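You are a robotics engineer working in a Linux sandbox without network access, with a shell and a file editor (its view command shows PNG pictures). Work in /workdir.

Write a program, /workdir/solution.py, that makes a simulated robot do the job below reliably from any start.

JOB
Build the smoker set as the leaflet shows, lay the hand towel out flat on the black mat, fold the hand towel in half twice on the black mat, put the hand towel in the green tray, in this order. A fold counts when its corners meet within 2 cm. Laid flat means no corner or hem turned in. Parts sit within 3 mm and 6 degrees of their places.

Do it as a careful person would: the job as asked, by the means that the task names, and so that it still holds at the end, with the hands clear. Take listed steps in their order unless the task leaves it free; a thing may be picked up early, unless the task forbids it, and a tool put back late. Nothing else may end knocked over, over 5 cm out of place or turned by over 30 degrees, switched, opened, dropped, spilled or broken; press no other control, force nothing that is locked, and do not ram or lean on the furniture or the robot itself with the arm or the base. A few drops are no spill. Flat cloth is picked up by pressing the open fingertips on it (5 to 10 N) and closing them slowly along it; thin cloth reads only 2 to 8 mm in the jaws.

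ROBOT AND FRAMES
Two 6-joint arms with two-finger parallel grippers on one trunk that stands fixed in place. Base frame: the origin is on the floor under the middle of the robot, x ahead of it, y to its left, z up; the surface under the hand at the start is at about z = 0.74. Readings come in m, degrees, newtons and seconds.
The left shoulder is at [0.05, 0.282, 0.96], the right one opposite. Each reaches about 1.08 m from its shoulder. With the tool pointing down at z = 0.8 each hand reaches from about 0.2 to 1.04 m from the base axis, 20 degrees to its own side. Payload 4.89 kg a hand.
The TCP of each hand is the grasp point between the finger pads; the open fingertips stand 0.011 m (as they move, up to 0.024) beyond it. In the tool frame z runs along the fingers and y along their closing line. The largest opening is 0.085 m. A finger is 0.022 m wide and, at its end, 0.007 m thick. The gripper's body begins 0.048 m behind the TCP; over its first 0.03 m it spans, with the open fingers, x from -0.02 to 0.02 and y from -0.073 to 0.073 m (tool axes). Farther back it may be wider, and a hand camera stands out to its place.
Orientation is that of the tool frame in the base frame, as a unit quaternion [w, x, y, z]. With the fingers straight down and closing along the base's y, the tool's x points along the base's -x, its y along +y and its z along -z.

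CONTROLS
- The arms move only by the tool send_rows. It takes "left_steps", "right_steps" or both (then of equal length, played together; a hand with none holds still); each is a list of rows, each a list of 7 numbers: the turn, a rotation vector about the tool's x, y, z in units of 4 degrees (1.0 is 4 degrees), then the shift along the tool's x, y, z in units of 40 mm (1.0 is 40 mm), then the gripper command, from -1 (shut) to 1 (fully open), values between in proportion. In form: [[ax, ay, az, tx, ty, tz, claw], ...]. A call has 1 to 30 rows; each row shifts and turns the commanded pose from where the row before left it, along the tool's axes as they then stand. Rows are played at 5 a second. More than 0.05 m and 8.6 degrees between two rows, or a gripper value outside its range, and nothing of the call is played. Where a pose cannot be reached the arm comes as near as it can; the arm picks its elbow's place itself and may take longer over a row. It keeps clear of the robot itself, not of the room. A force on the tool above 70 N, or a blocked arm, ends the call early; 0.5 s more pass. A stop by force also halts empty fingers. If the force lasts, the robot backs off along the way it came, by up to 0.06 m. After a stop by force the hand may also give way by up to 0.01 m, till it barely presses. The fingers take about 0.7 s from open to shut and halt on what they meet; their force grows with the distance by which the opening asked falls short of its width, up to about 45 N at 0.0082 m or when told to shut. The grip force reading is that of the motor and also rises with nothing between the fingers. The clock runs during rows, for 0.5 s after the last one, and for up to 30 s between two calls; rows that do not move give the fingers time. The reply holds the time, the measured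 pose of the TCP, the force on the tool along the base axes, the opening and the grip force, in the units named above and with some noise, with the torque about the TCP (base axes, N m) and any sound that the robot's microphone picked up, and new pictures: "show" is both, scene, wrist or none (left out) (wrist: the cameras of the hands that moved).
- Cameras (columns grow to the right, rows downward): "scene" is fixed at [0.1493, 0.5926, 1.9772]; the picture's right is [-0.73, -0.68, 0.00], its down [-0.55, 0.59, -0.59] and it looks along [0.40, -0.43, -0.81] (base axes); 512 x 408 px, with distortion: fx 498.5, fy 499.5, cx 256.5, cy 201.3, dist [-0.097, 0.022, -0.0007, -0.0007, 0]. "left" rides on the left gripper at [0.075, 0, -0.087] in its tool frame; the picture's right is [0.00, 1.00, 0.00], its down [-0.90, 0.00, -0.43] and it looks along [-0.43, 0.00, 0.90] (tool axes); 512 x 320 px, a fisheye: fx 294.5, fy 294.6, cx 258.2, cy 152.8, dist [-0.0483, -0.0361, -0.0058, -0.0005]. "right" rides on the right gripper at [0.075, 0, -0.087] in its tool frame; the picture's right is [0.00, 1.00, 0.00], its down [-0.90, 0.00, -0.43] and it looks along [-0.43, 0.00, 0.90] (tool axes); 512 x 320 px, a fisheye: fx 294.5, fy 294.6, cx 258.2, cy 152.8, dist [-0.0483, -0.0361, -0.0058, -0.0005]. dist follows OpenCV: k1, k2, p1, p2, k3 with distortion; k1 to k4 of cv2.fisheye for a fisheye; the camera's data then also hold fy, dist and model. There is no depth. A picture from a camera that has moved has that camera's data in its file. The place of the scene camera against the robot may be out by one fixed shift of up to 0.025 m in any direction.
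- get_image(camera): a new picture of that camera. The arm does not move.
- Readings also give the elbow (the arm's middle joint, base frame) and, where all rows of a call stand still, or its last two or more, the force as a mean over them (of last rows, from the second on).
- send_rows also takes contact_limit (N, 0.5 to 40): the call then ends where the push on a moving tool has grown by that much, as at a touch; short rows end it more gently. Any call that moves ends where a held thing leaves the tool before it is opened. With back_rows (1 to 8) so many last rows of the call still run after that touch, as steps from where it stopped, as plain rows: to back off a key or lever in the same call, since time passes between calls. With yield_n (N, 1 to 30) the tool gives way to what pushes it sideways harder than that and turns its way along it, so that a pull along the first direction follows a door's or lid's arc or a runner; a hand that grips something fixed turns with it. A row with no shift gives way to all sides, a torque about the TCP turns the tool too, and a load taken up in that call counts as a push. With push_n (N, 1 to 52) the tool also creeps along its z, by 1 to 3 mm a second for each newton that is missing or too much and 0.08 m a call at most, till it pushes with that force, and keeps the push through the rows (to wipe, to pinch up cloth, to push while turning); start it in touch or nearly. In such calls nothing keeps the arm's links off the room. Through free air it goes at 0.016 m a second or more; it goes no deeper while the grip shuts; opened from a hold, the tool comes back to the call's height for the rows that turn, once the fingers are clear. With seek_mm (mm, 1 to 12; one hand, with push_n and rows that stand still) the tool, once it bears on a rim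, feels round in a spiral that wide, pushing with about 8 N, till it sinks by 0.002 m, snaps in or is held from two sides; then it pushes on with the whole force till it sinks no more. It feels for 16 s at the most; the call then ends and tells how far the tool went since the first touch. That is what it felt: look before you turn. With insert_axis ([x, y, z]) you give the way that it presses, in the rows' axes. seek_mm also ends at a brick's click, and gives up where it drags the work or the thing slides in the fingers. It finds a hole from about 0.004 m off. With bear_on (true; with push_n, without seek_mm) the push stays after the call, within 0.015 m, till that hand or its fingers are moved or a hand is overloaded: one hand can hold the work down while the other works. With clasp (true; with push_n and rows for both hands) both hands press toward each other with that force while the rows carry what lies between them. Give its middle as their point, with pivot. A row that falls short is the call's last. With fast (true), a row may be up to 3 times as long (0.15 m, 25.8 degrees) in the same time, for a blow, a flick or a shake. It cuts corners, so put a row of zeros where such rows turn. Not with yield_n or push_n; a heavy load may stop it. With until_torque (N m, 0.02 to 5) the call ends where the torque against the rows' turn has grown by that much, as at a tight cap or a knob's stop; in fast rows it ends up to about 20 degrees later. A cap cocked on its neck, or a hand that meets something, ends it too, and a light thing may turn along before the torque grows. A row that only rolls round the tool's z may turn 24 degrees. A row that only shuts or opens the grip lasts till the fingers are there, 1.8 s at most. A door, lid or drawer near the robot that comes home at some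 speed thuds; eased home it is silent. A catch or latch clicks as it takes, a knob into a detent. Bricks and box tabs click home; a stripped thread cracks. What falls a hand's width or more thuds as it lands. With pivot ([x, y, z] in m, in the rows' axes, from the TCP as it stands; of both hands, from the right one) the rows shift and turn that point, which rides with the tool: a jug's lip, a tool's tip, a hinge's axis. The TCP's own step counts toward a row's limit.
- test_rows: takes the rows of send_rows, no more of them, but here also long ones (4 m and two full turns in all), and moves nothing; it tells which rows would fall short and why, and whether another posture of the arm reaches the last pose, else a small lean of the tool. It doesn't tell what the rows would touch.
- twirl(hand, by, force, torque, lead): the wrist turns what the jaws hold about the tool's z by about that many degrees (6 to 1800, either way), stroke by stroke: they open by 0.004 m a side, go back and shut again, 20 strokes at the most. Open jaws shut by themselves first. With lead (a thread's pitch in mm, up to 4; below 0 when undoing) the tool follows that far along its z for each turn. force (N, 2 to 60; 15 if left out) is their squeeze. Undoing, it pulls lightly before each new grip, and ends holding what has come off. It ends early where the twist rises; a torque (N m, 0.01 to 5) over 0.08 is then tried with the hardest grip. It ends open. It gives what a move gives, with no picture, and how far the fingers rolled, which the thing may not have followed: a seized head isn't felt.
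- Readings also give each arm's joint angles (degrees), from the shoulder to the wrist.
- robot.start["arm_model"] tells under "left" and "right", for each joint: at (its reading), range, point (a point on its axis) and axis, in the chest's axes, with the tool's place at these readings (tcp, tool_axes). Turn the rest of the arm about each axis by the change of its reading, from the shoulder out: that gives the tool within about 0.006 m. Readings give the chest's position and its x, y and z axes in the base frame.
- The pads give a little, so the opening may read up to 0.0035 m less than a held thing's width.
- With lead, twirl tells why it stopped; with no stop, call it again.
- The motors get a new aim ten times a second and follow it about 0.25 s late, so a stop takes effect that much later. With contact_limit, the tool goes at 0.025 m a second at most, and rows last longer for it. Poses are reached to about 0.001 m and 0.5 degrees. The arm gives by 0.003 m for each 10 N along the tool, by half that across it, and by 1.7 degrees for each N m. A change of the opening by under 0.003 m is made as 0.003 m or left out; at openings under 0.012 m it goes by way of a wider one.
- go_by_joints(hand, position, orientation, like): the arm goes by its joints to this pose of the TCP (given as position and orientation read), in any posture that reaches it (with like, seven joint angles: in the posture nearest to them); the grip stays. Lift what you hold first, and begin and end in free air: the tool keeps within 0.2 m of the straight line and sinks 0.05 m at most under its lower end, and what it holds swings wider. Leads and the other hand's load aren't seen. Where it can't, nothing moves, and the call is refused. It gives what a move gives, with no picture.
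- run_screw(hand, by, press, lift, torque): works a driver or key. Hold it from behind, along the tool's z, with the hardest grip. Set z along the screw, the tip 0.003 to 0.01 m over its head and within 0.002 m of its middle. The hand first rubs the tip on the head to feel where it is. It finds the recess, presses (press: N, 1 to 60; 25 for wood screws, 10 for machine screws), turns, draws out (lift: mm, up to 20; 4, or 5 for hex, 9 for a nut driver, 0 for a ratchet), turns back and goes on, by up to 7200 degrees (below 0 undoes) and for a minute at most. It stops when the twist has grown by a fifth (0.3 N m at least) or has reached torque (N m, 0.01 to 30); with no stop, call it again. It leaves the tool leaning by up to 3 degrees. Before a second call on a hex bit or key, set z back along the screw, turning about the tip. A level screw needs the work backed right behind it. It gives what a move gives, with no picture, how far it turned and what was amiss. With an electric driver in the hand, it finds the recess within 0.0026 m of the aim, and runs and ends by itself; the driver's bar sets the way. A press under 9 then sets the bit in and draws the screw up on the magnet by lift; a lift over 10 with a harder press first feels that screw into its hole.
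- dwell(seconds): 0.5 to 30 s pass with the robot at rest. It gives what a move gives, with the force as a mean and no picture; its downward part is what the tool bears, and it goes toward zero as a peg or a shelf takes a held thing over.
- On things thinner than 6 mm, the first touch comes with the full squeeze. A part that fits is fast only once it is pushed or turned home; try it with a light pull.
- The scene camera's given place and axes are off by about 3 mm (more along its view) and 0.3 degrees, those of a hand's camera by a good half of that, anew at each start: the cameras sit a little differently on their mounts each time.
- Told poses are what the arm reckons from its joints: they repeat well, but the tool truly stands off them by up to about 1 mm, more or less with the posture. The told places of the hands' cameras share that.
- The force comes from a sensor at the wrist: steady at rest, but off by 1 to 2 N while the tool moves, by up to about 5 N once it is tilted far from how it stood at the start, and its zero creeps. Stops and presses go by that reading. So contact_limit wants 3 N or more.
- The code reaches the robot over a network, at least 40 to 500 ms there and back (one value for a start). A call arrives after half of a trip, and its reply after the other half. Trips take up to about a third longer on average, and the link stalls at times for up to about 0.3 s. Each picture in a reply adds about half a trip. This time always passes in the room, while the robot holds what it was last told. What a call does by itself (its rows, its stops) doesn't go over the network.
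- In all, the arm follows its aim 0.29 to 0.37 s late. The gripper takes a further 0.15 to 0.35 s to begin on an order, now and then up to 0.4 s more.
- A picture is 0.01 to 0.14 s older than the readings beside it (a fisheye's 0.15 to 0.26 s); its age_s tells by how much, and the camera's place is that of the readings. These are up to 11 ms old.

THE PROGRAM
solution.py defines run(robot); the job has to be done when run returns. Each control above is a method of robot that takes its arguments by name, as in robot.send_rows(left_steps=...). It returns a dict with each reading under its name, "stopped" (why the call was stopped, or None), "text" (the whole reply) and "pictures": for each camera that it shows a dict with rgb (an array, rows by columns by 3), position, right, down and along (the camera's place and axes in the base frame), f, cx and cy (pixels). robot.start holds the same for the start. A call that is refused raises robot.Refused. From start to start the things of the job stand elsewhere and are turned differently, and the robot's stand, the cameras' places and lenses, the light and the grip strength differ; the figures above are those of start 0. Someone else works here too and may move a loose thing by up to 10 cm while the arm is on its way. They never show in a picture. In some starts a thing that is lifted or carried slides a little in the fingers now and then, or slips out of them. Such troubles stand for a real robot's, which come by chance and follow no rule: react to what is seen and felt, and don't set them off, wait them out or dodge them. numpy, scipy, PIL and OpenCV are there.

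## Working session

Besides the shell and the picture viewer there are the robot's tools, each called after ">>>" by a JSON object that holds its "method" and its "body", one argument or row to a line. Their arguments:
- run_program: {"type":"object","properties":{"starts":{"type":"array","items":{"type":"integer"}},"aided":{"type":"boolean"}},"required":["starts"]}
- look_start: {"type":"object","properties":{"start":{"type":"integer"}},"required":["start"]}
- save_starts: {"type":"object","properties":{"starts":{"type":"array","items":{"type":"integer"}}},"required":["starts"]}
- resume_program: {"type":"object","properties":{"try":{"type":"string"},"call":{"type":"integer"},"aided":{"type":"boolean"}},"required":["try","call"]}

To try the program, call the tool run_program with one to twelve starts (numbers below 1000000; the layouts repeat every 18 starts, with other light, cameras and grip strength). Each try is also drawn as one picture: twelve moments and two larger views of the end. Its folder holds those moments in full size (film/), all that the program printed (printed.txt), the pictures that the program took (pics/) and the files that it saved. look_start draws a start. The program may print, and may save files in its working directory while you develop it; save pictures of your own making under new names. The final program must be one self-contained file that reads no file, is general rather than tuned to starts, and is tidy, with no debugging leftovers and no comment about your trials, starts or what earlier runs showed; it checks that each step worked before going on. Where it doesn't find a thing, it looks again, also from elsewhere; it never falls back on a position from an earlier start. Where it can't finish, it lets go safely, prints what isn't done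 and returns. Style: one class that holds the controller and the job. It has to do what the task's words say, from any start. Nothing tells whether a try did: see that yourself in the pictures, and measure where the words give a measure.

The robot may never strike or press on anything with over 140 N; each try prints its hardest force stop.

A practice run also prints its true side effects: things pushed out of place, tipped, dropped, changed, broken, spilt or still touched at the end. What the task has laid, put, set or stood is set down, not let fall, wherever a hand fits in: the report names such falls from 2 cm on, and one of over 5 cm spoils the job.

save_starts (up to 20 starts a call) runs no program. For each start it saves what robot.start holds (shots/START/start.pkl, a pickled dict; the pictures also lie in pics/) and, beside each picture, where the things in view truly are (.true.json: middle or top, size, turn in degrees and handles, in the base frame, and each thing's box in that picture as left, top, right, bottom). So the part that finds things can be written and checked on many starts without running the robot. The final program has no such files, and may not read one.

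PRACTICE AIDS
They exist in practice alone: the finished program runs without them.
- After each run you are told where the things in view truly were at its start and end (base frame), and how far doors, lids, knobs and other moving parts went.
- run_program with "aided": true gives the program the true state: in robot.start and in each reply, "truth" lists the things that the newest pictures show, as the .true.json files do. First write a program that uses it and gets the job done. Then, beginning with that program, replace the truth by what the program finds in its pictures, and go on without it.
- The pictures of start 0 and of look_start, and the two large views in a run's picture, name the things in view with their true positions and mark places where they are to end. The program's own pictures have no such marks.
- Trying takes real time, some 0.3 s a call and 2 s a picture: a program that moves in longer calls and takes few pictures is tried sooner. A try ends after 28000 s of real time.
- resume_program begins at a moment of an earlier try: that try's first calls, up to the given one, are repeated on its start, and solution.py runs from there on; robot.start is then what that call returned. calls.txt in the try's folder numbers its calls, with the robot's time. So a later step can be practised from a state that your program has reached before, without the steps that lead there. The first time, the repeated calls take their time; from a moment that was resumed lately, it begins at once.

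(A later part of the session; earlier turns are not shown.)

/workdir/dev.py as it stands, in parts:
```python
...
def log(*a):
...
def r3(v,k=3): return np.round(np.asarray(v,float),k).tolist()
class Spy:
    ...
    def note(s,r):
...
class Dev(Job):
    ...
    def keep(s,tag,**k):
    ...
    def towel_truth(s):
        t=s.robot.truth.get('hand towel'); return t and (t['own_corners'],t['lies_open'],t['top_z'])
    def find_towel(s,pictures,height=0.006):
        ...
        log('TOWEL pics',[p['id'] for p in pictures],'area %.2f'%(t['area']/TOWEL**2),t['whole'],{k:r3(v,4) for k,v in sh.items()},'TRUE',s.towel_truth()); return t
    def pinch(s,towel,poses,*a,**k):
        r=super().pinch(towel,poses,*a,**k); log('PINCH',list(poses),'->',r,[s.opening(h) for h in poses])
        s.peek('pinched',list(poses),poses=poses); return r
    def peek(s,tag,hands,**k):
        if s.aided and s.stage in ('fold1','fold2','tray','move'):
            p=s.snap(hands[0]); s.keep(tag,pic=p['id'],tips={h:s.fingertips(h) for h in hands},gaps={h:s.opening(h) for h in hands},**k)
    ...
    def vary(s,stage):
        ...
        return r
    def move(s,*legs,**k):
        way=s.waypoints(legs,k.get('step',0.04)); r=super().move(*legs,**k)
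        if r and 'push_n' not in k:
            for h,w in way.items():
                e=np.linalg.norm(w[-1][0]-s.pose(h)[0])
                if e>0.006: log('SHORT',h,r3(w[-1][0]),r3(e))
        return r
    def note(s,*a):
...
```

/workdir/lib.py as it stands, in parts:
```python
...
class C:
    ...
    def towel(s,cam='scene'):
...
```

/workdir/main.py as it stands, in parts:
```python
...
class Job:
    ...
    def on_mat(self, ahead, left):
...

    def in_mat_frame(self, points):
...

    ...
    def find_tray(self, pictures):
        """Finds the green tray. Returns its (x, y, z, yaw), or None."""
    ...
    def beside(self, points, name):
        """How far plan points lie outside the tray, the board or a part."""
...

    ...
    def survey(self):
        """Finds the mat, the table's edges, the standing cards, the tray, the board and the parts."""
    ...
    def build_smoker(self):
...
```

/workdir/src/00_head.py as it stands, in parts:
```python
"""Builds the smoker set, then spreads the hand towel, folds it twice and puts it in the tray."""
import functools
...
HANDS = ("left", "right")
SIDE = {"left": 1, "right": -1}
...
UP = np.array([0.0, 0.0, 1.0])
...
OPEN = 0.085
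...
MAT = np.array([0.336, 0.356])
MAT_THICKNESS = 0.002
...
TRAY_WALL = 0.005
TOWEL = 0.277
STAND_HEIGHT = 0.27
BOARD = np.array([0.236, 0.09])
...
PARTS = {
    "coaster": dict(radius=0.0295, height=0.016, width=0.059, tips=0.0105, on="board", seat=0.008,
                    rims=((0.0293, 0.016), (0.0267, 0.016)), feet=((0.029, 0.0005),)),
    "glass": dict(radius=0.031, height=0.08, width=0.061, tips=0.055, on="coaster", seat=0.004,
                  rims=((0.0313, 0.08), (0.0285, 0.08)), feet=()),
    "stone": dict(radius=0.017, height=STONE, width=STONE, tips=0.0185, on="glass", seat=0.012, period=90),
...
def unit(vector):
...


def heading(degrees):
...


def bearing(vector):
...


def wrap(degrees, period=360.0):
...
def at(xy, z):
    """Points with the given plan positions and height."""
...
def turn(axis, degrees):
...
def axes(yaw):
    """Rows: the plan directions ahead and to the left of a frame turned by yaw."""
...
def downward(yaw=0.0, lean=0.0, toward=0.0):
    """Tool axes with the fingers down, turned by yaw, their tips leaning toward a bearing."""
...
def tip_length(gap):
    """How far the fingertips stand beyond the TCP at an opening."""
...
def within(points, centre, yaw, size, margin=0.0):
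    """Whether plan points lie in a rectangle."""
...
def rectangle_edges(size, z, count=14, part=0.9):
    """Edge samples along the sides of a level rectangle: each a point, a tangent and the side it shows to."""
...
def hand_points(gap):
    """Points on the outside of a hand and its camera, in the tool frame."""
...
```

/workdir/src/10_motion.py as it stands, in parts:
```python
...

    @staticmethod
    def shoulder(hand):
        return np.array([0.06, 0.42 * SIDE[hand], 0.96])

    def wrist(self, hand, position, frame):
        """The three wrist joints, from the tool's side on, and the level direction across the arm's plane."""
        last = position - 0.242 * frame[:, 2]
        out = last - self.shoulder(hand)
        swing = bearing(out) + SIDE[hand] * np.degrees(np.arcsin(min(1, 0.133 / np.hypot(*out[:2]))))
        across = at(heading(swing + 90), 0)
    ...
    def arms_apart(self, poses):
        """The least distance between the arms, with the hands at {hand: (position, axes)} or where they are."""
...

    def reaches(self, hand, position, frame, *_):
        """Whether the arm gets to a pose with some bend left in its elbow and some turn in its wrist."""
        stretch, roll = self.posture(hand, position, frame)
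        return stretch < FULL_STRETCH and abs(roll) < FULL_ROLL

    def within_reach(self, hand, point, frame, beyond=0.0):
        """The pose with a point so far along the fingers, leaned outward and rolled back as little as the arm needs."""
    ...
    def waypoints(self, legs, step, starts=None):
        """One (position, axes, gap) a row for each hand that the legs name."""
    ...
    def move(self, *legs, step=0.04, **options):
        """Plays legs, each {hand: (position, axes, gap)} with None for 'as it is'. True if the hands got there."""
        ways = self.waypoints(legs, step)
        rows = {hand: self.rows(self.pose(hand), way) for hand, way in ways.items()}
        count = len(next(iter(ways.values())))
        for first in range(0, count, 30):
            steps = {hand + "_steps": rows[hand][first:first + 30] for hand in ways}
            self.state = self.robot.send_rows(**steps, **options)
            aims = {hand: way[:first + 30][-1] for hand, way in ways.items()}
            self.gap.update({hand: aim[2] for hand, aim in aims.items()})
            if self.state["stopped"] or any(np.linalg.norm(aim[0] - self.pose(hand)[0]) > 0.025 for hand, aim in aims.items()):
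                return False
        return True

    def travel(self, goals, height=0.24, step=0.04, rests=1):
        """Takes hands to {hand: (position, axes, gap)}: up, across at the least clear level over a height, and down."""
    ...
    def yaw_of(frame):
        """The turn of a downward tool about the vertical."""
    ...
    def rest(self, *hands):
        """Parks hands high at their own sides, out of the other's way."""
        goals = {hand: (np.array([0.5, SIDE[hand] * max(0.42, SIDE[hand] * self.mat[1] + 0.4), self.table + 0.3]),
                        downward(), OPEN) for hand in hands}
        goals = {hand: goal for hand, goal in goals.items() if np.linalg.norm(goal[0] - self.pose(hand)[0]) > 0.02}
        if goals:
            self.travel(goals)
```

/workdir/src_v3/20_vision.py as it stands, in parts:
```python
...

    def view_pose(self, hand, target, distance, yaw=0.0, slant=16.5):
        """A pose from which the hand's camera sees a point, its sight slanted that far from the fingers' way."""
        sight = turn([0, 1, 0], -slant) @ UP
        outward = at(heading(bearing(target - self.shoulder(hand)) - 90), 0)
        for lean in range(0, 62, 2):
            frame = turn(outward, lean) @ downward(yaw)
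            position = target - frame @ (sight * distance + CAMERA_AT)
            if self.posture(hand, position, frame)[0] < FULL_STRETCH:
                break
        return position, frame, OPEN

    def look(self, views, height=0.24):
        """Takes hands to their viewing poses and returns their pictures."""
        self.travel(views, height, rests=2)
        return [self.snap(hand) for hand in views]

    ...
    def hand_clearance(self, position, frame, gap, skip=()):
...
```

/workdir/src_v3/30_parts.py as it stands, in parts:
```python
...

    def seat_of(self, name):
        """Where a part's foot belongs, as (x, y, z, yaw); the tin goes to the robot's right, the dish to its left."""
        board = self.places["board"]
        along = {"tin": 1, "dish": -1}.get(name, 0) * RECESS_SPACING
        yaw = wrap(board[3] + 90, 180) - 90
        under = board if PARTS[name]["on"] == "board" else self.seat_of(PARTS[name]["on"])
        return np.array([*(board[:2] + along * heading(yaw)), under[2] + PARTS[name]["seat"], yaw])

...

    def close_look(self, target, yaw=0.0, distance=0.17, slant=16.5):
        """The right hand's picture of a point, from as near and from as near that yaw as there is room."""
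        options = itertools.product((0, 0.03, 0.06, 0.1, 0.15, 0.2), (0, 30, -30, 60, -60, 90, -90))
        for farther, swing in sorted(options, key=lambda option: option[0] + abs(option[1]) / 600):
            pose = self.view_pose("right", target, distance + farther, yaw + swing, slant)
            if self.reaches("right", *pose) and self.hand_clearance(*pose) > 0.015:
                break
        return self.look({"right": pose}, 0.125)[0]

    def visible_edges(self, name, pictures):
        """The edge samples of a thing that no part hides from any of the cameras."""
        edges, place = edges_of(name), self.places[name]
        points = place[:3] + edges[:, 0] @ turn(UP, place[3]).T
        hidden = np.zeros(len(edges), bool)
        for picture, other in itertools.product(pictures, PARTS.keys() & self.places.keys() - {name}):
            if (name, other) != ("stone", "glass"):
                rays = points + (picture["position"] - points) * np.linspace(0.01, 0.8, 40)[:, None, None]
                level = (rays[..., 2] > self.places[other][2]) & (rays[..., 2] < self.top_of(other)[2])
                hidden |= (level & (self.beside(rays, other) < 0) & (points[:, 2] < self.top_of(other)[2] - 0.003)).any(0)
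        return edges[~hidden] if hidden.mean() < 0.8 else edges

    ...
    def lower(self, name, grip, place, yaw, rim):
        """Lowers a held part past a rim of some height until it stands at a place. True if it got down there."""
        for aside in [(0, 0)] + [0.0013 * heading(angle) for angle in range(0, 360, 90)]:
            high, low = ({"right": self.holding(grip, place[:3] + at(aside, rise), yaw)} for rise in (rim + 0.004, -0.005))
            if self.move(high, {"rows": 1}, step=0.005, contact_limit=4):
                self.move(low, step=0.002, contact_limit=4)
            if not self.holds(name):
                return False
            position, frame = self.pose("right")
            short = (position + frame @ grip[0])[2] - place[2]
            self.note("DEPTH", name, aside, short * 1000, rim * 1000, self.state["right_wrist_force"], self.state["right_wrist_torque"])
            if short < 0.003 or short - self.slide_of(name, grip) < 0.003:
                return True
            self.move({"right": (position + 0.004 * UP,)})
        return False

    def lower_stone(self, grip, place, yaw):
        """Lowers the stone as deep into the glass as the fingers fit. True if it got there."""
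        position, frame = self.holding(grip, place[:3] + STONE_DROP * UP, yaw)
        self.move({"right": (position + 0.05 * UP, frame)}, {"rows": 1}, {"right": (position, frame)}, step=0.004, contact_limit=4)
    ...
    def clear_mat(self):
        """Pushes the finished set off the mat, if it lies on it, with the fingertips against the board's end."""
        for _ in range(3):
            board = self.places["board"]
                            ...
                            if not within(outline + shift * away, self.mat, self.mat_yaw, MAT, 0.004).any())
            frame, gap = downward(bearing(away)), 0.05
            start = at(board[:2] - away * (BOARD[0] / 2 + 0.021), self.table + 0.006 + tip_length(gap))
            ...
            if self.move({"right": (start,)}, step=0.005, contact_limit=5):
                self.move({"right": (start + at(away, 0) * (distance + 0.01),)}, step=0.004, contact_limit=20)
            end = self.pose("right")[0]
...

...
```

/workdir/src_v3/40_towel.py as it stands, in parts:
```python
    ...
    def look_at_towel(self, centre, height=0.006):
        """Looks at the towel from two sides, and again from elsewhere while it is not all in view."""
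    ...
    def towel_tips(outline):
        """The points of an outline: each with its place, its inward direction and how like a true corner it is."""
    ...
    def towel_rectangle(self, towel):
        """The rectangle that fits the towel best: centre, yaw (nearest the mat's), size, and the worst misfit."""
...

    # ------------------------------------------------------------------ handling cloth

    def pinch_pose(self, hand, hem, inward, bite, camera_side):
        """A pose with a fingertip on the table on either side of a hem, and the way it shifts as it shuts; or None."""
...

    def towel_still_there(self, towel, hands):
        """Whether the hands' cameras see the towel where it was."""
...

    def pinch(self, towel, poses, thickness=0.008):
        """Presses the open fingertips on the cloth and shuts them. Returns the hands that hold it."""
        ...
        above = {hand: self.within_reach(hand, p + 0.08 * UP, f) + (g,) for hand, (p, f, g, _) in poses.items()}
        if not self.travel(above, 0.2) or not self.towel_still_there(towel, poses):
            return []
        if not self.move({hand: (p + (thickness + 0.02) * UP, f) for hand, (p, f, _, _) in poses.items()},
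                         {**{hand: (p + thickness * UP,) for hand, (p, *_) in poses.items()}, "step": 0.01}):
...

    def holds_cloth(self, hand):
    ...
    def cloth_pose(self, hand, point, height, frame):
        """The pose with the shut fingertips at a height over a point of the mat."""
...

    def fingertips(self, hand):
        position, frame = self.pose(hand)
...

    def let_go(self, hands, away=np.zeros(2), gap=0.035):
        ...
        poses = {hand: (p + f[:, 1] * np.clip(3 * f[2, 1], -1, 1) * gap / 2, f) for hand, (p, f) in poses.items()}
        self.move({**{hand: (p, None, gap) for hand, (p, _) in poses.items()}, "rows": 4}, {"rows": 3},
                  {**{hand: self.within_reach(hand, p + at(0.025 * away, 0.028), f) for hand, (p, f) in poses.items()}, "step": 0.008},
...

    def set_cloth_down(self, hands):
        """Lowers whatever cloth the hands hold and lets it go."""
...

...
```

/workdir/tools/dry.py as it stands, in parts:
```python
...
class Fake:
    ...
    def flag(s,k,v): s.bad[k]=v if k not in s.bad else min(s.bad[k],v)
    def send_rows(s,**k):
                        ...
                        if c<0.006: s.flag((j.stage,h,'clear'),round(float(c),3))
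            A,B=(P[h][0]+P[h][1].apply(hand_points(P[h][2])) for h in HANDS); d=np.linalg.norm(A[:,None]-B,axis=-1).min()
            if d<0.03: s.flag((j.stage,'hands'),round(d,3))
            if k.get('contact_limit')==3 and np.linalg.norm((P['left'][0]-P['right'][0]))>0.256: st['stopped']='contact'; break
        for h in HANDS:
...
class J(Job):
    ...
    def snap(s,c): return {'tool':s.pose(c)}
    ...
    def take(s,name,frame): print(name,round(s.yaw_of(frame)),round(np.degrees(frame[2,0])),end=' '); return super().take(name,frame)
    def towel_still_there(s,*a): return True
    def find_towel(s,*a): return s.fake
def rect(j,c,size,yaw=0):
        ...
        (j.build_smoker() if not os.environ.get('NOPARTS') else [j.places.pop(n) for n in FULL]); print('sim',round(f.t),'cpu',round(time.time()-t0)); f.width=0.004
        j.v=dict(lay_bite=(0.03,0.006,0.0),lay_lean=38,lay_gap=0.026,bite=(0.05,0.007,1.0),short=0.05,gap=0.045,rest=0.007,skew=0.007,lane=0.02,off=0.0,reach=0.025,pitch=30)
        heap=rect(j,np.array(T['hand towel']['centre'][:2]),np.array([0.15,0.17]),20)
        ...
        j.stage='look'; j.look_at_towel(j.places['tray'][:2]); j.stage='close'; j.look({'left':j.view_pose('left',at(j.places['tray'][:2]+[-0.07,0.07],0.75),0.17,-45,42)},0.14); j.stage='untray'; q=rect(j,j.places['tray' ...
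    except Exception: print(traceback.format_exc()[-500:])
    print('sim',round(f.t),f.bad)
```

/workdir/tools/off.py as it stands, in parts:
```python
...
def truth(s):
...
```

```bash
cd /workdir; python3 - <<'EOF'
def sub(path,old,new,end=None):
    s=open(path).read()
    if end is None:
        assert s.count(old)==1,(path,old,s.count(old)); s=s.replace(old,new)
    else:
        a=s.index(old); b=s.index(end,a) if end else len(s); s=s[:a]+new+s[b:]
    open(path,'w').write(s)
M='src/10_motion.py'; V='src/20_vision.py'; P='src/30_parts.py'; T='src/40_towel.py'; H='src/00_head.py'
sub(M,'''        ways = self.waypoints(legs, step)
        rows =''','''        ways = self.waypoints(legs, step)
        if self.room_along(ways) < min(0.025, self.arms_apart({}) - 0.002):
            return False
        rows =''')
sub(M,'''    def reaches(''','''    def room_along(self, ways):
        return min(self.arms_apart(dict(zip(ways, poses))) for poses in zip(*ways.values()))

    def reaches(''')
sub(M,'''        if goals:
            self.travel(goals)
''','''        if goals and not self.travel(goals):
            for hand in [*goals, *goals]:
                self.travel({hand: goals[hand]})

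    def approach(self, goals, height, rests=1):
        """Travels with empty hands; if that fails, goes again by way of the parking places."""
        if self.travel(goals, height, rests=rests):
            return True
        self.rest(*HANDS)
        return self.travel(goals, height, rests=rests)
''')
sub(V,"        self.travel(views, height, rests=2)\n","        self.approach(views, height, 2)\n")
sub(V,'''    def view_pose(self, hand, target, distance, yaw=0.0, slant=16.5):''','''    def view_pose(self, hand, target, distance, yaw=0.0, slant=16.5, tilt=0.0):''')
sub(V,"frame = turn(outward, lean) @ downward(yaw)\n","frame = turn(outward, lean) @ downward(yaw, tilt, yaw)\n")
# close_look serves both hands
s=open(P).read(); a=s.index('    def close_look('); b=s.index('    def visible_edges('); open(P,'w').write(s[:a]+s[b:])
sub(V,'''    @staticmethod
    def rectify(''','''    def close_look(self, target, yaw=0.0, distance=0.17, slant=16.5, hand="right", tilt=0.0):
        """A hand's picture of a point, from as near and from as near that yaw as there is room."""
        options = itertools.product((0, 0.03, 0.06, 0.1, 0.15, 0.2), (0, 30, -30, 60, -60, 90, -90))
        for farther, swing in sorted(options, key=lambda option: option[0] + abs(option[1]) / 600):
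            pose = self.view_pose(hand, target, distance + farther, yaw + swing, slant, tilt)
            if self.reaches(hand, *pose) and self.hand_clearance(*pose) > 0.015:
                break
        return self.look({hand: pose}, 0.125)[0]

    @staticmethod
    def rectify(''')
sub(P,'''    def seat_of(''','''    def board_overlap(self):
        """The way along the board that leads off the mat, and how far the board must go that way to be clear of it."""
        board = self.places["board"]
        away = heading(self.mat_yaw - 90 + wrap(board[3] - self.mat_yaw + 90, 180))
        outline = board[:2] + rectangle_edges(BOARD, 0, part=1)[:, 0, :2] @ axes(board[3])
        return away, next(shift for shift in np.arange(0, 0.8, 0.002)
                          if not within(outline + shift * away, self.mat, self.mat_yaw, MAT).any())

    def seat_of(''')
sub(P,'''        return np.array([*(board[:2] + along * heading(yaw)), under[2] + PARTS[name]["seat"], yaw])''',
'''        level, (away, overlap) = under[2] + PARTS[name]["seat"], self.board_overlap()
        slope = MAT_THICKNESS / (BOARD[0] - overlap) if 0 < overlap < BOARD[0] / 2 else 0.0
        return np.array([*(board[:2] + along * heading(yaw) + (level - board[2]) * slope * away), level, yaw])''')
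sub(P,'''            board = self.places["board"]
            away = heading(self.mat_yaw - 90 + wrap(board[3] - self.mat_yaw + 90, 180))
            outline''','''            board, (away, distance) = self.places["board"], self.board_overlap()
            if distance < 0.005:
                return
''','''            frame, gap = downward(bearing(away)), 0.05''')
sub(P,"(distance + 0.01),)}, step=0.004","(distance + 0.014),)}, step=0.004")
sub(P,'''        for aside in [(0, 0)] + [0.0013''','''        asides, shorts = [np.zeros(2)] + [0.0013 * heading(angle) for angle in range(0, 360, 90)], []
        for aside in asides:
''','''            high, low =''')
sub(P,'''            self.move({"right": (position + 0.004 * UP,)})
        return False''','''            self.move({"right": (position + 0.004 * UP,)})
            shorts.append(short)
            if len(shorts) == 5:
                deepest = 90 * np.argmin(shorts[1:])
                asides += [0.0026 * heading(deepest + swing) for swing in (0, 50, -50)]
        return False''')

# ---- towel
sub(T,'''    @staticmethod
    def lies_flat(''','''    @staticmethod
    def lies_flat(shape, slack=0.004):
        """Whether a fitted towel has its full size, straight hems and all four corners out."""
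        return max(np.abs(shape["size"] - TOWEL).max(), shape["misfit"] + 0.001, shape["corner_gap"]) < 0.006 + slack

    def on_the_mat(self, towel, margin=0.0):
        return within(towel["outline"], self.mat, self.mat_yaw, MAT, margin).all()

''','    # ------------------------------------------------------------------ handling cloth')
sub(T,'''    def towel_still_there(''','','    def pinch(self')
sub(T,'''    def pinch(self, towel, poses, thickness=0.008):''','''    def pinch(self, poses, thickness=0.008):''')
sub(T,'''        if not self.travel(above, 0.2) or not self.towel_still_there(towel, poses):
            return []
        if not self.move(''','''        if not self.approach(above, 0.2) or not self.move(''')
sub(T,'''        if not self.approach(above, 0.2) or not self.move({hand: (p + (thickness + 0.02) * UP, f) for hand, (p, f, _, _) in poses.items()},
                         {**{hand: (p + thickness * UP,) for hand, (p, *_) in poses.items()}, "step": 0.01}):
            return []
''','''        near, down = ({hand: (p + rise * UP, f) for hand, (p, f, _, _) in poses.items()} for rise in (thickness + 0.02, thickness))
        if not self.approach(above, 0.2) or not self.move(near, {**down, "step": 0.01}):
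            return []
''')
sub(T,'''    def fingertips(''','''    def cloth_poses(self, spots, lean, toward):
        """Poses for hands at {hand: (point, height, yaw)}, leaning as far as asked while the arms stay well apart."""
        for part in np.linspace(1, 0, 15):
            poses = {hand: self.cloth_pose(hand, point, height, downward(yaw, part * lean, toward))
                     for hand, (point, height, yaw) in spots.items()}
            if self.arms_apart(poses) > 0.05:
                break
        return poses

    def fingertips(''')
sub(T,'''        self.move({**{hand: (p, None, gap) for hand, (p, _) in poses.items()}, "rows": 4}, {"rows": 3},''','''        self.move({**{hand: (p, None, gap) for hand, (p, _) in poses.items()}, "rows": 4}, {"rows": 1})
        for shift, rise in ((0.025 * away, 0.028), (0.035 * away, 0.08)):
            self.move(self.cloth_poses({hand: (p + tip_length(0.005) * f[:, 2] + at(shift, 0), 0) for hand, (p, f) in poses.items()}))

''','    def set_cloth_down(')
EOF
sed -n '/def let_go/,/def set_cloth_down/p' src/40_towel.py
```

```text
    def let_go(self, hands, away=np.zeros(2), gap=0.035):
        """Opens the fingers a little and draws them off the cloth, upward and in a direction."""
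        poses = {hand: self.pose(hand) for hand in hands}
        poses = {hand: (p + f[:, 1] * np.clip(3 * f[2, 1], -1, 1) * gap / 2, f) for hand, (p, f) in poses.items()}
        self.move({**{hand: (p, None, gap) for hand, (p, _) in poses.items()}, "rows": 4}, {"rows": 1})
        for shift, rise in ((0.025 * away, 0.028), (0.035 * away, 0.08)):
            self.move(self.cloth_poses({hand: (p + tip_length(0.005) * f[:, 2] + at(shift, 0), 0) for hand, (p, f) in poses.items()}))

    def set_cloth_down(self, hands):
```

```bash
cd /workdir; python3 - <<'EOF'
def sub(path,old,new,end=None):
    s=open(path).read()
    if end is None:
        assert s.count(old)==1,(path,old,s.count(old)); s=s.replace(old,new)
    else:
        a=s.index(old); b=s.index(end,a) if end else len(s); s=s[:a]+new+s[b:]
    open(path,'w').write(s)
T='src/40_towel.py'
sub(T,'    def let_go(self','''    def let_go(self, hands, away=np.zeros(2), gap=0.035):
        """Opens the fingers a little, the lower one staying in place, and draws them off upward and in a direction."""
        opened, off, clear = {}, {}, {}
        for hand in hands:
            position, frame = self.pose(hand)
            position = position + frame[:, 1] * np.clip(3 * frame[2, 1], -1, 1) * gap / 2
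            tips = position + tip_length(gap) * frame[:, 2]
            opened[hand] = (position, None, gap)
            off[hand] = self.within_reach(hand, position + at(0.025 * away, 0.028), frame)
            clear[hand] = self.within_reach(hand, tips + at(0.035 * away, 0.08), downward(self.yaw_of(frame)), tip_length(gap))
        opening = ({**opened, "rows": 4}, {"rows": 3})
        if not self.move(*opening, {**off, "step": 0.008}, clear, step=0.02):
            self.move({hand: (None, None, gap) for hand in hands}, {"rows": 6}, clear, step=0.012)

    def set_cloth_down(self, hands):
        """Lowers whatever cloth the hands hold and lets it go."""
        holding = [hand for hand in hands if self.holds_cloth(hand)]
        if holding:
            self.move({hand: self.cloth_pose(hand, self.fingertips(hand), 0.03, self.pose(hand)[1]) for hand in holding},
                      step=0.025)
        self.let_go(hands)

    # ------------------------------------------------------------------ laying the towel out

    def take_a_corner(self, towel, pull, hand, misses, least_inset=0.0):
        """Pinches the towel's most corner-like tip in about a direction. Returns the way into the cloth, or None."""
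        def worth(tip):
            missed = sum(np.linalg.norm(tip["at"] - point) < 0.03 for point in misses)
            return tip["corner"] - 1.2 * (tip["inward"] @ pull) - 0.6 * missed + self.random.normal(0, 0.15)

        bite = (min(0.036 + 0.01 * len(misses), 0.06), 0.009, 0.0)
        tips = sorted(self.towel_tips(towel["outline"]), key=worth, reverse=True)
        for inset, tip in itertools.product(least_inset + np.array([0, 0.015, 0.035]), tips):
            pose = self.pinch_pose(hand, tip["at"] + inset * tip["inward"], tip["inward"], bite, heading(180 - 30 * SIDE[hand]))
            if pose is not None:
                if self.pinch({hand: pose}, 0.016):
                    return tip["inward"]
                misses.append(tip["at"])
                self.let_go([hand])
                return None
        raise RuntimeError("no point of the towel can be taken hold of")

    def drag_towel(self, towel, misses):
        """Pulls the towel by a tip across the middle of the mat. Returns where it should then lie."""
        pull = unit(self.on_mat(0.03, 0) - towel["centre"] + self.random.normal(0, 0.01, 2))
        end = self.on_mat(*np.clip(self.in_mat_frame(self.mat + 0.16 * pull) + [0.02, 0], -0.14, [0.11, 0.15]))
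        hand = min(HANDS, key=lambda name: max(np.linalg.norm(p - self.shoulder(name)[:2]) for p in (towel["centre"], end)))
        inward = self.take_a_corner(towel, pull, hand, misses)
        if inward is None:
            return towel["centre"]
        held = self.pose(hand)[1]
        yaw = self.yaw_of(held) + np.clip(wrap(bearing(-pull) - bearing(inward)), -45, 45)
        frame = downward(np.clip(yaw, -130, 130))
        self.move({hand: self.cloth_pose(hand, self.fingertips(hand), 0.05, held)},
                  {hand: self.cloth_pose(hand, end - 0.03 * pull, 0.05, frame)},
                  {hand: self.cloth_pose(hand, end, 0.01, frame)}, step=0.03)
        self.let_go([hand], pull / 2)
        return end - 0.17 * pull

    def trail_towel(self):
        """Lets the towel hang by the left hand alone and lays it out along the mat's diagonal."""
        way = heading(self.mat_yaw + 45)
        held = self.pose("left")[1]
        yaw = self.mat_yaw + (-45 if abs(wrap(self.yaw_of(held) - self.mat_yaw + 45)) < 150 else 135)
        path = ((0.22, 0.39, 0), (0.2, 0.34, 5), (0.14, 0.3, 10), (0.0, 0.16, 20), (-0.13, 0.03, 25), (-0.16, 0.012, 25))
        first, *legs = (self.cloth_poses({"left": (self.mat + along * way, height, yaw)}, lean, bearing(way))
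                        for along, height, lean in path)
        lift = {"left": self.cloth_pose("left", self.fingertips("left"), 0.39, held)}
        if self.move(lift, first, {"rows": 3}, *legs, step=0.028):
            self.let_go(["left"], -way, 0.02)
        else:
            self.set_cloth_down(["left"])

    def lifting(self, tips):
        """Legs that lift the towel from {hand: fingertips} and bring the edge between them across the mat."""
        middle, line = (tips["left"] + tips["right"])[:2] / 2, (tips["left"] - tips["right"])[:2]
        width, swing = np.linalg.norm(line) - 0.01, wrap(bearing(line) - self.mat_yaw - 90)
        legs = []
        for part, height in ((0.0, 0.1), (0.33, 0.24), (0.67, 0.3)):
            centre = middle + (self.mat - middle) * min(1, 0.25 + 1.5 * part)
            yaw = self.mat_yaw + swing * (1 - part)
            legs.append({hand: self.cloth_pose(hand, centre + SIDE[hand] * width / 2 * heading(yaw + 90), height,
                                               downward(yaw - 90 * SIDE[hand])) for hand in HANDS})
        return legs + [self.held_edge(0.03, 0.32, width)]

    def pair_poses(self, left, right, normal):
        """Pinch poses for two tips of the towel from which both hands can lift it; or None."""
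        poses = {}
        for hand, tip, other in (("left", left, right), ("right", right, left)):
            across = normal if normal @ tip["inward"] > 0.5 else tip["inward"]
            outward = unit(tip["at"] - other["at"])
            hem = tip["at"] + 0.018 * (tip["inward"] - across * (across @ tip["inward"]))
            poses[hand] = self.pinch_pose(hand, hem, across, self.v["lay_bite"], outward)
            if poses[hand] is None or poses[hand][1][:2, 0] @ outward < 0:
                return None
        shut = {hand: (position + shift, frame) for hand, (position, frame, _, shift) in poses.items()}
        tips = {hand: position + tip_length(0) * frame[:, 2] for hand, (position, frame) in shut.items()}
        room = min(self.arms_apart(poses), self.room_along(self.waypoints([shut, *self.lifting(tips)], 0.04, shut)))
        return poses if room > 0.038 else None

    def choose_pair(self, towel, noise, misses):
        """Pinch poses for the two points of the towel most likely to be the ends of one hem; or None."""
        choices = []
        for first, second in itertools.combinations(self.towel_tips(towel["outline"]), 2):
            line = first["at"] - second["at"]
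            length = np.linalg.norm(line)
            normal = unit(line[::-1] * [-1, 1])
            sides = (towel["body"] - first["at"]) @ normal
            beyond = min((sides > 0.01).mean(), (sides < -0.01).mean())
            missed = sum(np.linalg.norm(tip["at"] - point) < 0.03 for point in misses for tip in (first, second))
            worth = (first["corner"] + second["corner"] + 0.8 * np.exp(-0.5 * ((length - TOWEL + 0.01) / 0.035) ** 2)
                     - 3 * beyond - 10 * max(length - 0.29, 0) - 0.4 * missed + self.random.normal(0, noise))
            worth += 0.2 * abs(unit(line) @ heading(self.mat_yaw + 90))
            if line @ heading(self.mat_yaw + 90) < 0:
                first, second = second, first
            if 0.16 < length < 0.31:
                choices.append((worth, first, second, normal * np.sign(sides.mean())))
        ranked = sorted(choices, key=lambda choice: -choice[0])
        return next(filter(None, (self.pair_poses(*choice[1:]) for choice in ranked)), None)

    def held_edge(self, ahead, height, width, lean=0.0):
        """Poses of both hands holding an edge of the towel across the mat."""
        middle = max(0, width - 0.27) / 3
        return self.cloth_poses({hand: (self.on_mat(ahead, middle + SIDE[hand] * width / 2), height, self.mat_yaw - 90 * SIDE[hand])
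                                 for hand in HANDS}, lean, self.mat_yaw)

    def hang_and_lay(self, poses, misses):
        """Lifts the towel by two points, pulls the edge between them taut and lays it out from the far side."""
        holding = self.pinch(poses)
        tips = {hand: self.fingertips(hand)[:2] for hand in HANDS}
        misses += [tips[hand] for hand in HANDS if hand not in holding]
        if len(holding) < 2 or not self.move(*self.lifting(tips), step=0.035) or not all(map(self.holds_cloth, HANDS)):
            return self.set_cloth_down(HANDS)
        self.move(self.held_edge(0.03, 0.32, 0.32), step=0.005, contact_limit=3)
        width = np.linalg.norm((self.fingertips("left") - self.fingertips("right"))[:2]) - 0.006
        self.note("WIDTH", width * 1000)
        if self.holds_cloth("left") and (width > 0.3 or not self.holds_cloth("right")):
            self.move({"right": (None, None, OPEN)}, {"rows": 5})
            self.rest("right")
            return self.trail_towel()
        free, end = TOWEL - self.v["lay_bite"][0], self.v["lay_bite"][0] - 0.144
        path = ((0.165, free - 0.012, 10), (0.125, free - 0.025, 12), (0.07, free - 0.07, 18), (-0.01, 0.1, 26),
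                (end + 0.025, 0.028, 35), (end, 0.011, 35))
        legs = [{**self.held_edge(ahead, height, width, lean), "step": 0.018} for ahead, height, lean in path]
        if self.move(self.held_edge(0.17, free + 0.03, width, 10), {"rows": 3}, *legs, step=0.025):
            self.let_go(HANDS, -heading(self.mat_yaw), 0.025)
        else:
            self.set_cloth_down(HANDS)

    def spread_towel(self, centre):
        """Works on the towel until it lies flat and square on the mat. Returns the rectangle that fits it."""
        best, stuck, near_misses, trails, misses, last = 0.0, 0, 0, 0, [], None
        for _ in range(36):
            towel = self.look_at_towel(centre)
            shape = self.towel_rectangle(towel)
            if self.lies_flat(shape) and self.on_the_mat(towel, -0.002) and abs(shape["yaw"] - self.mat_yaw) < 15:
                if self.lies_flat(shape, 0.0015 * near_misses):
                    return shape
                near_misses += 1
            if last is not None and np.linalg.norm(towel["centre"] - last) > 0.03:
                misses.clear()
            stuck = 0 if towel["area"] > best + 0.003 else stuck + 1
            best, last, centre = max(best, towel["area"]), towel["centre"], self.mat
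            spread, off = towel["area"] / TOWEL ** 2, np.linalg.norm(towel["centre"] - self.mat)
            poses = None
            self.vary("lay")
            if off < 0.17 and (spread > 0.8 or spread > 0.36 and stuck % 3 < 2):
                poses = self.choose_pair(towel, (0.1 if spread < 0.85 else 0.03) * min(stuck, 4), misses)
            if poses is not None:
                self.hang_and_lay(poses, misses)
            elif off > 0.17 and self.beside(towel["centre"], "tray") > 0.03:
                centre = self.drag_towel(towel, misses)
            else:
                side, inset = heading(self.mat_yaw + 135 + 90 * trails), 0.022 * (spread < 0.5 and not misses)
                trails += 1
                if self.take_a_corner(towel, side / 2, "left", misses, inset) is None:
                    centre = towel["centre"]
                else:
                    self.trail_towel()
        raise RuntimeError("the towel would not lie flat on the mat")

    # ------------------------------------------------------------------ folding

    def fold_over(self, shape, direction, hands, thickness, landing):
        """Takes the edge that lies against a direction and lays it on the opposite one, shifted by landing."""
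        length, width = np.abs(axes(bearing(direction)) @ axes(shape["yaw"]).T) @ shape["size"]
        outward = {hand: heading(shape["yaw"] + 90 * SIDE[hand]) for hand in hands}
        lanes = {hand: shape["centre"] + outward[hand] * (width / 2 - 0.02) * (len(hands) - 1) for hand in hands}
        poses = {hand: self.pinch_pose(hand, lanes[hand] - direction * length / 2, direction, FOLD_BITE,
                                       outward[hand] if len(hands) == 2 else heading(180)) for hand in hands}
        if None in poses.values():
            return
        span = length / 2 - FOLD_BITE[0]
        legs = []
        for angle in range(20, 181, 20):
            along, height = -span * np.cos(np.radians(angle)), 0.65 * span * np.sin(np.radians(angle))
            spots = {}
            for hand in hands:
                yaw = self.yaw_of(poses[hand][1])
                spots[hand] = (lanes[hand] + along * direction + landing * angle / 180, height + thickness + 0.007,
                               yaw + wrap(bearing(direction) - 90 - yaw, 180) * angle / 180)
            legs.append(self.cloth_poses(spots, 35 * max(0, angle - 60) / 120, bearing(-direction)))
        if (len(self.pinch(poses, thickness + 0.004)) == len(hands) and self.move(*legs, step=0.02)
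                and all(map(self.holds_cloth, hands))):
            self.let_go(hands, direction, 0.03)
        else:
            self.set_cloth_down(hands)

    def fold_once(self, shape, way, hands, thickness, landing):
        """Folds the towel in half toward a way in its own frame. Returns its rectangle if it is seen folded so."""
        half = shape["size"] * np.where(way, 0.5, 1)
        for _ in range(3):
            own = axes(shape["yaw"])
            self.fold_over(shape, way @ own, hands, thickness, landing @ own)
            towel = self.look_at_towel(shape["centre"] + 0.06 * way @ own, thickness + 0.006)
            before, shape = shape, self.towel_rectangle(towel)
            if not self.on_the_mat(towel, 0.008) or shape["misfit"] > 0.02:
                return None
            if np.abs(shape["size"] - half).max() < 0.014:
                return shape
            if np.abs(shape["size"] - before["size"]).max() > 0.005 or shape["misfit"] > before["misfit"] + 0.003:
                return None
        return None

    # ------------------------------------------------------------------ putting the towel in the tray

    @staticmethod
    def open_corner(shape):
        """Where the four corners of the twice folded towel lie, and the way from there to its middle."""
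        return shape["centre"] + (shape["size"] / 2 * [-1, 1]) @ axes(shape["yaw"]), heading(shape["yaw"] - 45)

    def look_at_corners(self, shape):
        corner, inward = self.open_corner(shape)
        target = at(corner + 0.008 * inward, self.table + 0.012)
        views = ((-50, 45, 0), (-25, 42, 20), (0, 5, 0), (0, 45, 0), (25, 42, 20), (50, 45, 0))
        return [self.close_look(target, bearing(inward) + swing, 0.17 + tilt / 600, slant, "left", tilt) for swing, slant, tilt in views]

    def locate_tray(self):
        """Makes sure of the tray's place, searching for it if need be."""
        spots = [self.on_mat(*spot) for spot in ((0.15, 0.33), (-0.02, 0.36), (0.15, 0.5), (0.1, 0.15))]
        for spot in [self.places["tray"]] * ("tray" in self.places) + spots:
            pictures = [self.look({"left": self.view_pose("left", at(spot, self.table), 0.4, self.mat_yaw + swing)})[0]
                        for swing in (-45, 0)]
            tray = self.find_tray(pictures)
            if tray is not None:
                self.places["tray"] = tray
                return
        raise RuntimeError("the green tray was not found")

    def lift_by_corners(self, shape):
        """Grips the four corners of the folded towel, with the fingers on the mat to either side, and lifts it."""
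        corner, inward = self.open_corner(shape)
        frame = downward(bearing(inward))
        position = at(corner + self.v["reach"] * inward, self.table + MAT_THICKNESS + tip_length(OPEN))
        if min(self.hand_clearance(position, frame, OPEN) - 0.004, self.reaches("left", position, frame) - 0.5) < 0:
            return False
        lifts = [{"left": self.cloth_pose("left", corner + along * inward, height, frame)}
                 for along, height in ((0.04, 0.06), (0.08, 0.13), (0.13, 0.21))]
        return self.pinch({"left": (position, frame, OPEN, np.zeros(3))}, 0.003) and self.move(*lifts, step=0.015)

    def trailing(self, place, floor):
        """Legs that trail the towel, hanging by its corners, down along the diagonal of a square place."""
        way, end = heading(self.mat_yaw + wrap(place[3] - self.mat_yaw, 90) - 45), self.v["reach"] - 0.093
        path = ((0.06, 0.21), (0.06, 0.15), (0.025, 0.115), (-0.02, 0.07), (end + 0.015, 0.03), (end, 0.006))
        return [{"left": self.cloth_pose("left", place[:2] + way * along, height + floor, downward(bearing(way)))}
                for along, height in path]

    def put_in_tray(self, shape):
        """Carries the folded towel to the tray and lays it in. False if it could not be lifted."""
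        if not self.lift_by_corners(shape):
            self.set_cloth_down(["left"])
            return False
        self.move(self.trailing(self.places["tray"], TRAY_FLOOR)[0], {"rows": 2}, step=0.02)
        tray = self.find_tray([self.snap("left")])
        self.note("HOVER", [] if tray is None else (tray - self.places["tray"]) * [1000, 1000, 0, 1])
        if tray is not None and np.linalg.norm(tray[:2] - self.places["tray"][:2]) > 0.015:
            self.places["tray"] = tray
        *legs, last = self.trailing(self.places["tray"], TRAY_FLOOR)
        if self.move(*legs, step=0.01):
            self.move(last, step=0.005, contact_limit=6)
        self.let_go(["left"], np.zeros(2), 0.06)
        return True
''','')
H='src/00_head.py'
sub(H,"TOWEL = 0.277\n","TRAY_FLOOR = 0.002\nTOWEL = 0.277\nFOLD_BITE = (0.042, 0.007, 1.0)\n")
EOF
cat > solution.py <<'EOF'
import sys; sys.path.insert(0,'/workdir')
from dev import *
def layers(j): return np.array(j.robot.truth['hand towel']['own_corners'])[j.order]
def spread2(c): return np.linalg.norm(c[:,None,:2]-c[None,:,:2],axis=-1).max()
def closeups(j,shape):
    pics=j.look_at_corners(shape); j.keep('close',pics=[p['id'] for p in pics],shape=shape,order=j.order)
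def run(robot):
    j=Dev(robot)
    j.variants={'lay':dict(lay_bite=[(0.03,0.006,0.0),(0.04,0.007,1.0)]),
      'fold1':dict(far=[0.003,0.005],skew=[0.004,0.008]),
      'fold2':dict(far=[0.005,0.009],back=[0.003]),
      'move':dict(reach=[0.025,0.03]),'tray':dict(reach=[0.025,0.03])}
    try:
        j.survey(); j.keep('survey')
        j.build_smoker(); log('BUILT',j.robot.t)
    except Exception:
        log(traceback.format_exc()); print(traceback.format_exc()[-200:])
    t0=j.robot.t; centre=j.on_mat(-0.07,0.3)
    try:
        while j.robot.t<t0+900:
            shape=j.spread_towel(centre); log('FLAT'); centre=j.mat
            c=(np.array(j.robot.truth['hand towel']['own_corners'])[:,:2]-shape['centre'])@axes(shape['yaw']).T
            j.order=[int(np.argmax(c@d)) for d in((-1,1),(1,1),(1,-1),(-1,-1))]; j.keep('order',order=j.order)
            j.vary('fold1'); shape=j.fold_once(shape,np.array([-1,0]),HANDS,0.004,np.array([-j.v['far'],j.v['skew']]))
            if shape is None: log('FAILED'); continue
            j.vary('fold2'); shape=j.fold_once(shape,np.array([0,1]),['left'],0.008,np.array([-j.v['back'],j.v['far']]))
            if shape is None: log('FAILED'); continue
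            closeups(j,shape)
            if spread2(layers(j))>0.04: continue
            if j.rng.random()<0.25:
                j.vary('move'); spot=np.array([*j.on_mat(-0.03,0.03),0,j.mat_yaw])
                if j.lift_by_corners(shape):
                    a,*b=j.trailing(spot,0); j.move({**a,'step':0.02},{'rows':4},*b,step=0.01); j.let_go(['left'],np.zeros(2),0.06)
                else: j.set_cloth_down(['left'])
                shape=j.towel_rectangle(j.look_at_towel(spot[:2],0.014)); closeups(j,shape)
                if spread2(layers(j))>0.04: continue
            j.vary('tray'); j.locate_tray()
            if j.put_in_tray(shape):
                centre=j.places['tray'][:2]; closeups(j,j.towel_rectangle(j.look_at_towel(centre,0.016))); j.stage=None
    except Exception:
        log(traceback.format_exc()); print(traceback.format_exc()[-200:])
EOF
python3 - <<'EOF'
s=open('/workdir/dev.py').read()
s=s.replace("    def pinch(s,towel,poses,*a,**k):\n        r=super().pinch(towel,poses,*a,**k)","    def pinch(s,poses,*a,**k):\n        r=super().pinch(poses,*a,**k)")
a=s.index('    def towel_still_there'); b=s.index('    def move(')
s=s[:a]+s[b:]
s=s.replace("way=s.waypoints(legs,k.get('step',0.04)); r=super().move(*legs,**k)\n","way=s.waypoints(legs,k.get('step',0.04)); n=s.robot.n; r=super().move(*legs,**k)\n        if n==s.robot.n: log('REFUSED',[f.name for f in traceback.extract_stack()][-4:-1],r3(s.room_along(way)),r3(s.arms_apart({})))\n")
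s=s.replace("s.stage in ('fold1','fold2','tray','move')","s.stage in ('tray','move')")
open('/workdir/dev.py','w').write(s)
s=open('/workdir/tools/dry.py').read()
s=s.replace("""            A,B=(P[h][0]+P[h][1].apply(hand_points(P[h][2])) for h in HANDS); d=np.linalg.norm(A[:,None]-B,axis=-1).min()
            if d<0.03: s.flag((j.stage,'hands'),round(d,3))
""","""            d=j.arms_apart({h:(P[h][0],P[h][1].as_matrix()) for h in HANDS})
            if d<0.036: s.flag((j.stage,'arms'),round(float(d),3))
""")
s=s.replace("    def towel_still_there(s,*a): return True\n","""    def find_tray(s,*a): return s.places['tray']
    def move(s,*a,**k):
        t=s.robot.t; r=super().move(*a,**k)
        if t==s.robot.t: print('REFUSED',s.stage,[f.name for f in traceback.extract_stack()][-3:-1],end=' ')
        return r
    def let_go(s,hands,*a):
        if s.stage in('lay','fold1'): print('lean',round(np.degrees(np.arccos(-s.pose('right')[1][2,2]))),end=' ')
        return super().let_go(hands,*a)
""")
a=s.index("        j.v=dict("); b=s.index("    except Exception")
s=s[:a]+'''        j.v=dict(lay_bite=(0.03,0.006,0.0),reach=0.025)
        heap=rect(j,np.array(T['hand towel']['centre'][:2]),np.array([0.15,0.17]),20)
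        j.stage='look'; j.fake=heap; j.look_at_towel(heap['centre'])
        j.stage='drag'; j.drag_towel(heap,[]); j.stage='trail'; j.take_a_corner(heap,np.zeros(2),'left',[]); j.trail_towel()
        j.stage='look'; j.look_at_towel(j.mat)
        j.stage='lay'; flat=rect(j,j.on_mat(-0.01,0),np.array([0.275,0.277])); j.hang_and_lay(j.choose_pair(flat,0,[]),[])
        j.stage='look'; j.look_at_towel(j.mat)
        j.stage='fold1'; j.fold_over(j.towel_rectangle(flat),-heading(0),HANDS,0.004,np.array([-0.004,0.007]))
        j.stage='look'; half=rect(j,j.on_mat(-0.08,0),np.array([0.136,0.277])); j.look_at_towel(half['centre'])
        j.stage='fold2'; j.fold_over(j.towel_rectangle(half),heading(90),['left'],0.008,np.array([-0.003,0.007]))
        j.stage='look'; q=rect(j,j.on_mat(-0.08,0.068),np.array([0.136,0.14])); j.look_at_towel(q['centre'])
        j.stage='close'; print([round(p['tool'][0][2]-0.74,3) for p in j.look_at_corners(j.towel_rectangle(q))],end=' ')
        j.stage='tray'; j.locate_tray(); print(j.put_in_tray(j.towel_rectangle(q)),end=' ')
        q=rect(j,j.places['tray'][:2],np.array([0.136,0.14]),j.places['tray'][3])
        j.stage='look'; j.look_at_towel(j.places['tray'][:2]); j.stage='close2'; j.look_at_corners(j.towel_rectangle(q)); j.stage='untray';  j.take_a_corner(q,heading(135)/2,'left',[],0.022); j.trail_towel()
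'''+s[b:]
s=s.replace("print([round(p['tool'][0][2]-0.74,3) for","print([round(float(p['tool'][0][2])-0.74,3) for")
open('/workdir/tools/dry.py','w').write(s)
EOF
./build.sh; cd tools; NOPARTS=1 python3 dry.py 1 5 10 14 16 17 2>&1 | cut -c1-420; python3 dry.py 4 8 | cut -c1-300
```

```text
== 1 sim 0 cpu 0
lean 35 lean 35 [0.045, 0.051, 0.094, 0.045, 0.051, 0.045] True sim 248 {}

== 5 sim 0 cpu 0
lean 35 lean 35 [0.045, 0.051, 0.094, 0.045, 0.051, 0.045] True sim 247 {}

== 10 sim 0 cpu 0
lean 35 lean 35 [0.045, 0.051, 0.094, 0.045, 0.051, 0.045] True sim 246 {}

== 14 sim 0 cpu 0
lean 35 lean 35 [0.045, 0.051, 0.094, 0.045, 0.051, 0.045] True sim 250 {}

== 16 sim 0 cpu 0
lean 30 lean 30 [0.045, 0.051, 0.094, 0.045, 0.051, 0.045] True sim 253 {}

== 17 sim 0 cpu 0
lean 35 lean 35 [0.045, 0.051, 0.094, 0.045, 0.051, 0.045] True sim 246 {}

== 4 coaster 10 0 glass -20 0 stone 10 0 top 0 0 basket 20 0 lid 50 0 <-119 0.08><0 0.08><119 0.08>tin -10 0 dish 0 -6 sim 392 cpu 4
lean 35 lean 35 [0.045, 0.051, 0.094, 0.045, 0.051, 0.045] True sim 638 {('push', 'right', 'clear'): -0.022}

== 8 coaster 10 0 glass 20 0 stone 1 0 top 0 0 basket 20 0 lid -10 0 <-119 0.08><0 0.08><119 0.08>tin 103 0 dish -20 -6 sim 387 cpu 4
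lean 35 lean 35 [0.045, 0.051, 0.094, 0.045, 0.051, 0.045] True sim 637 {('push', 'right', 'clear'): -0.009}
```

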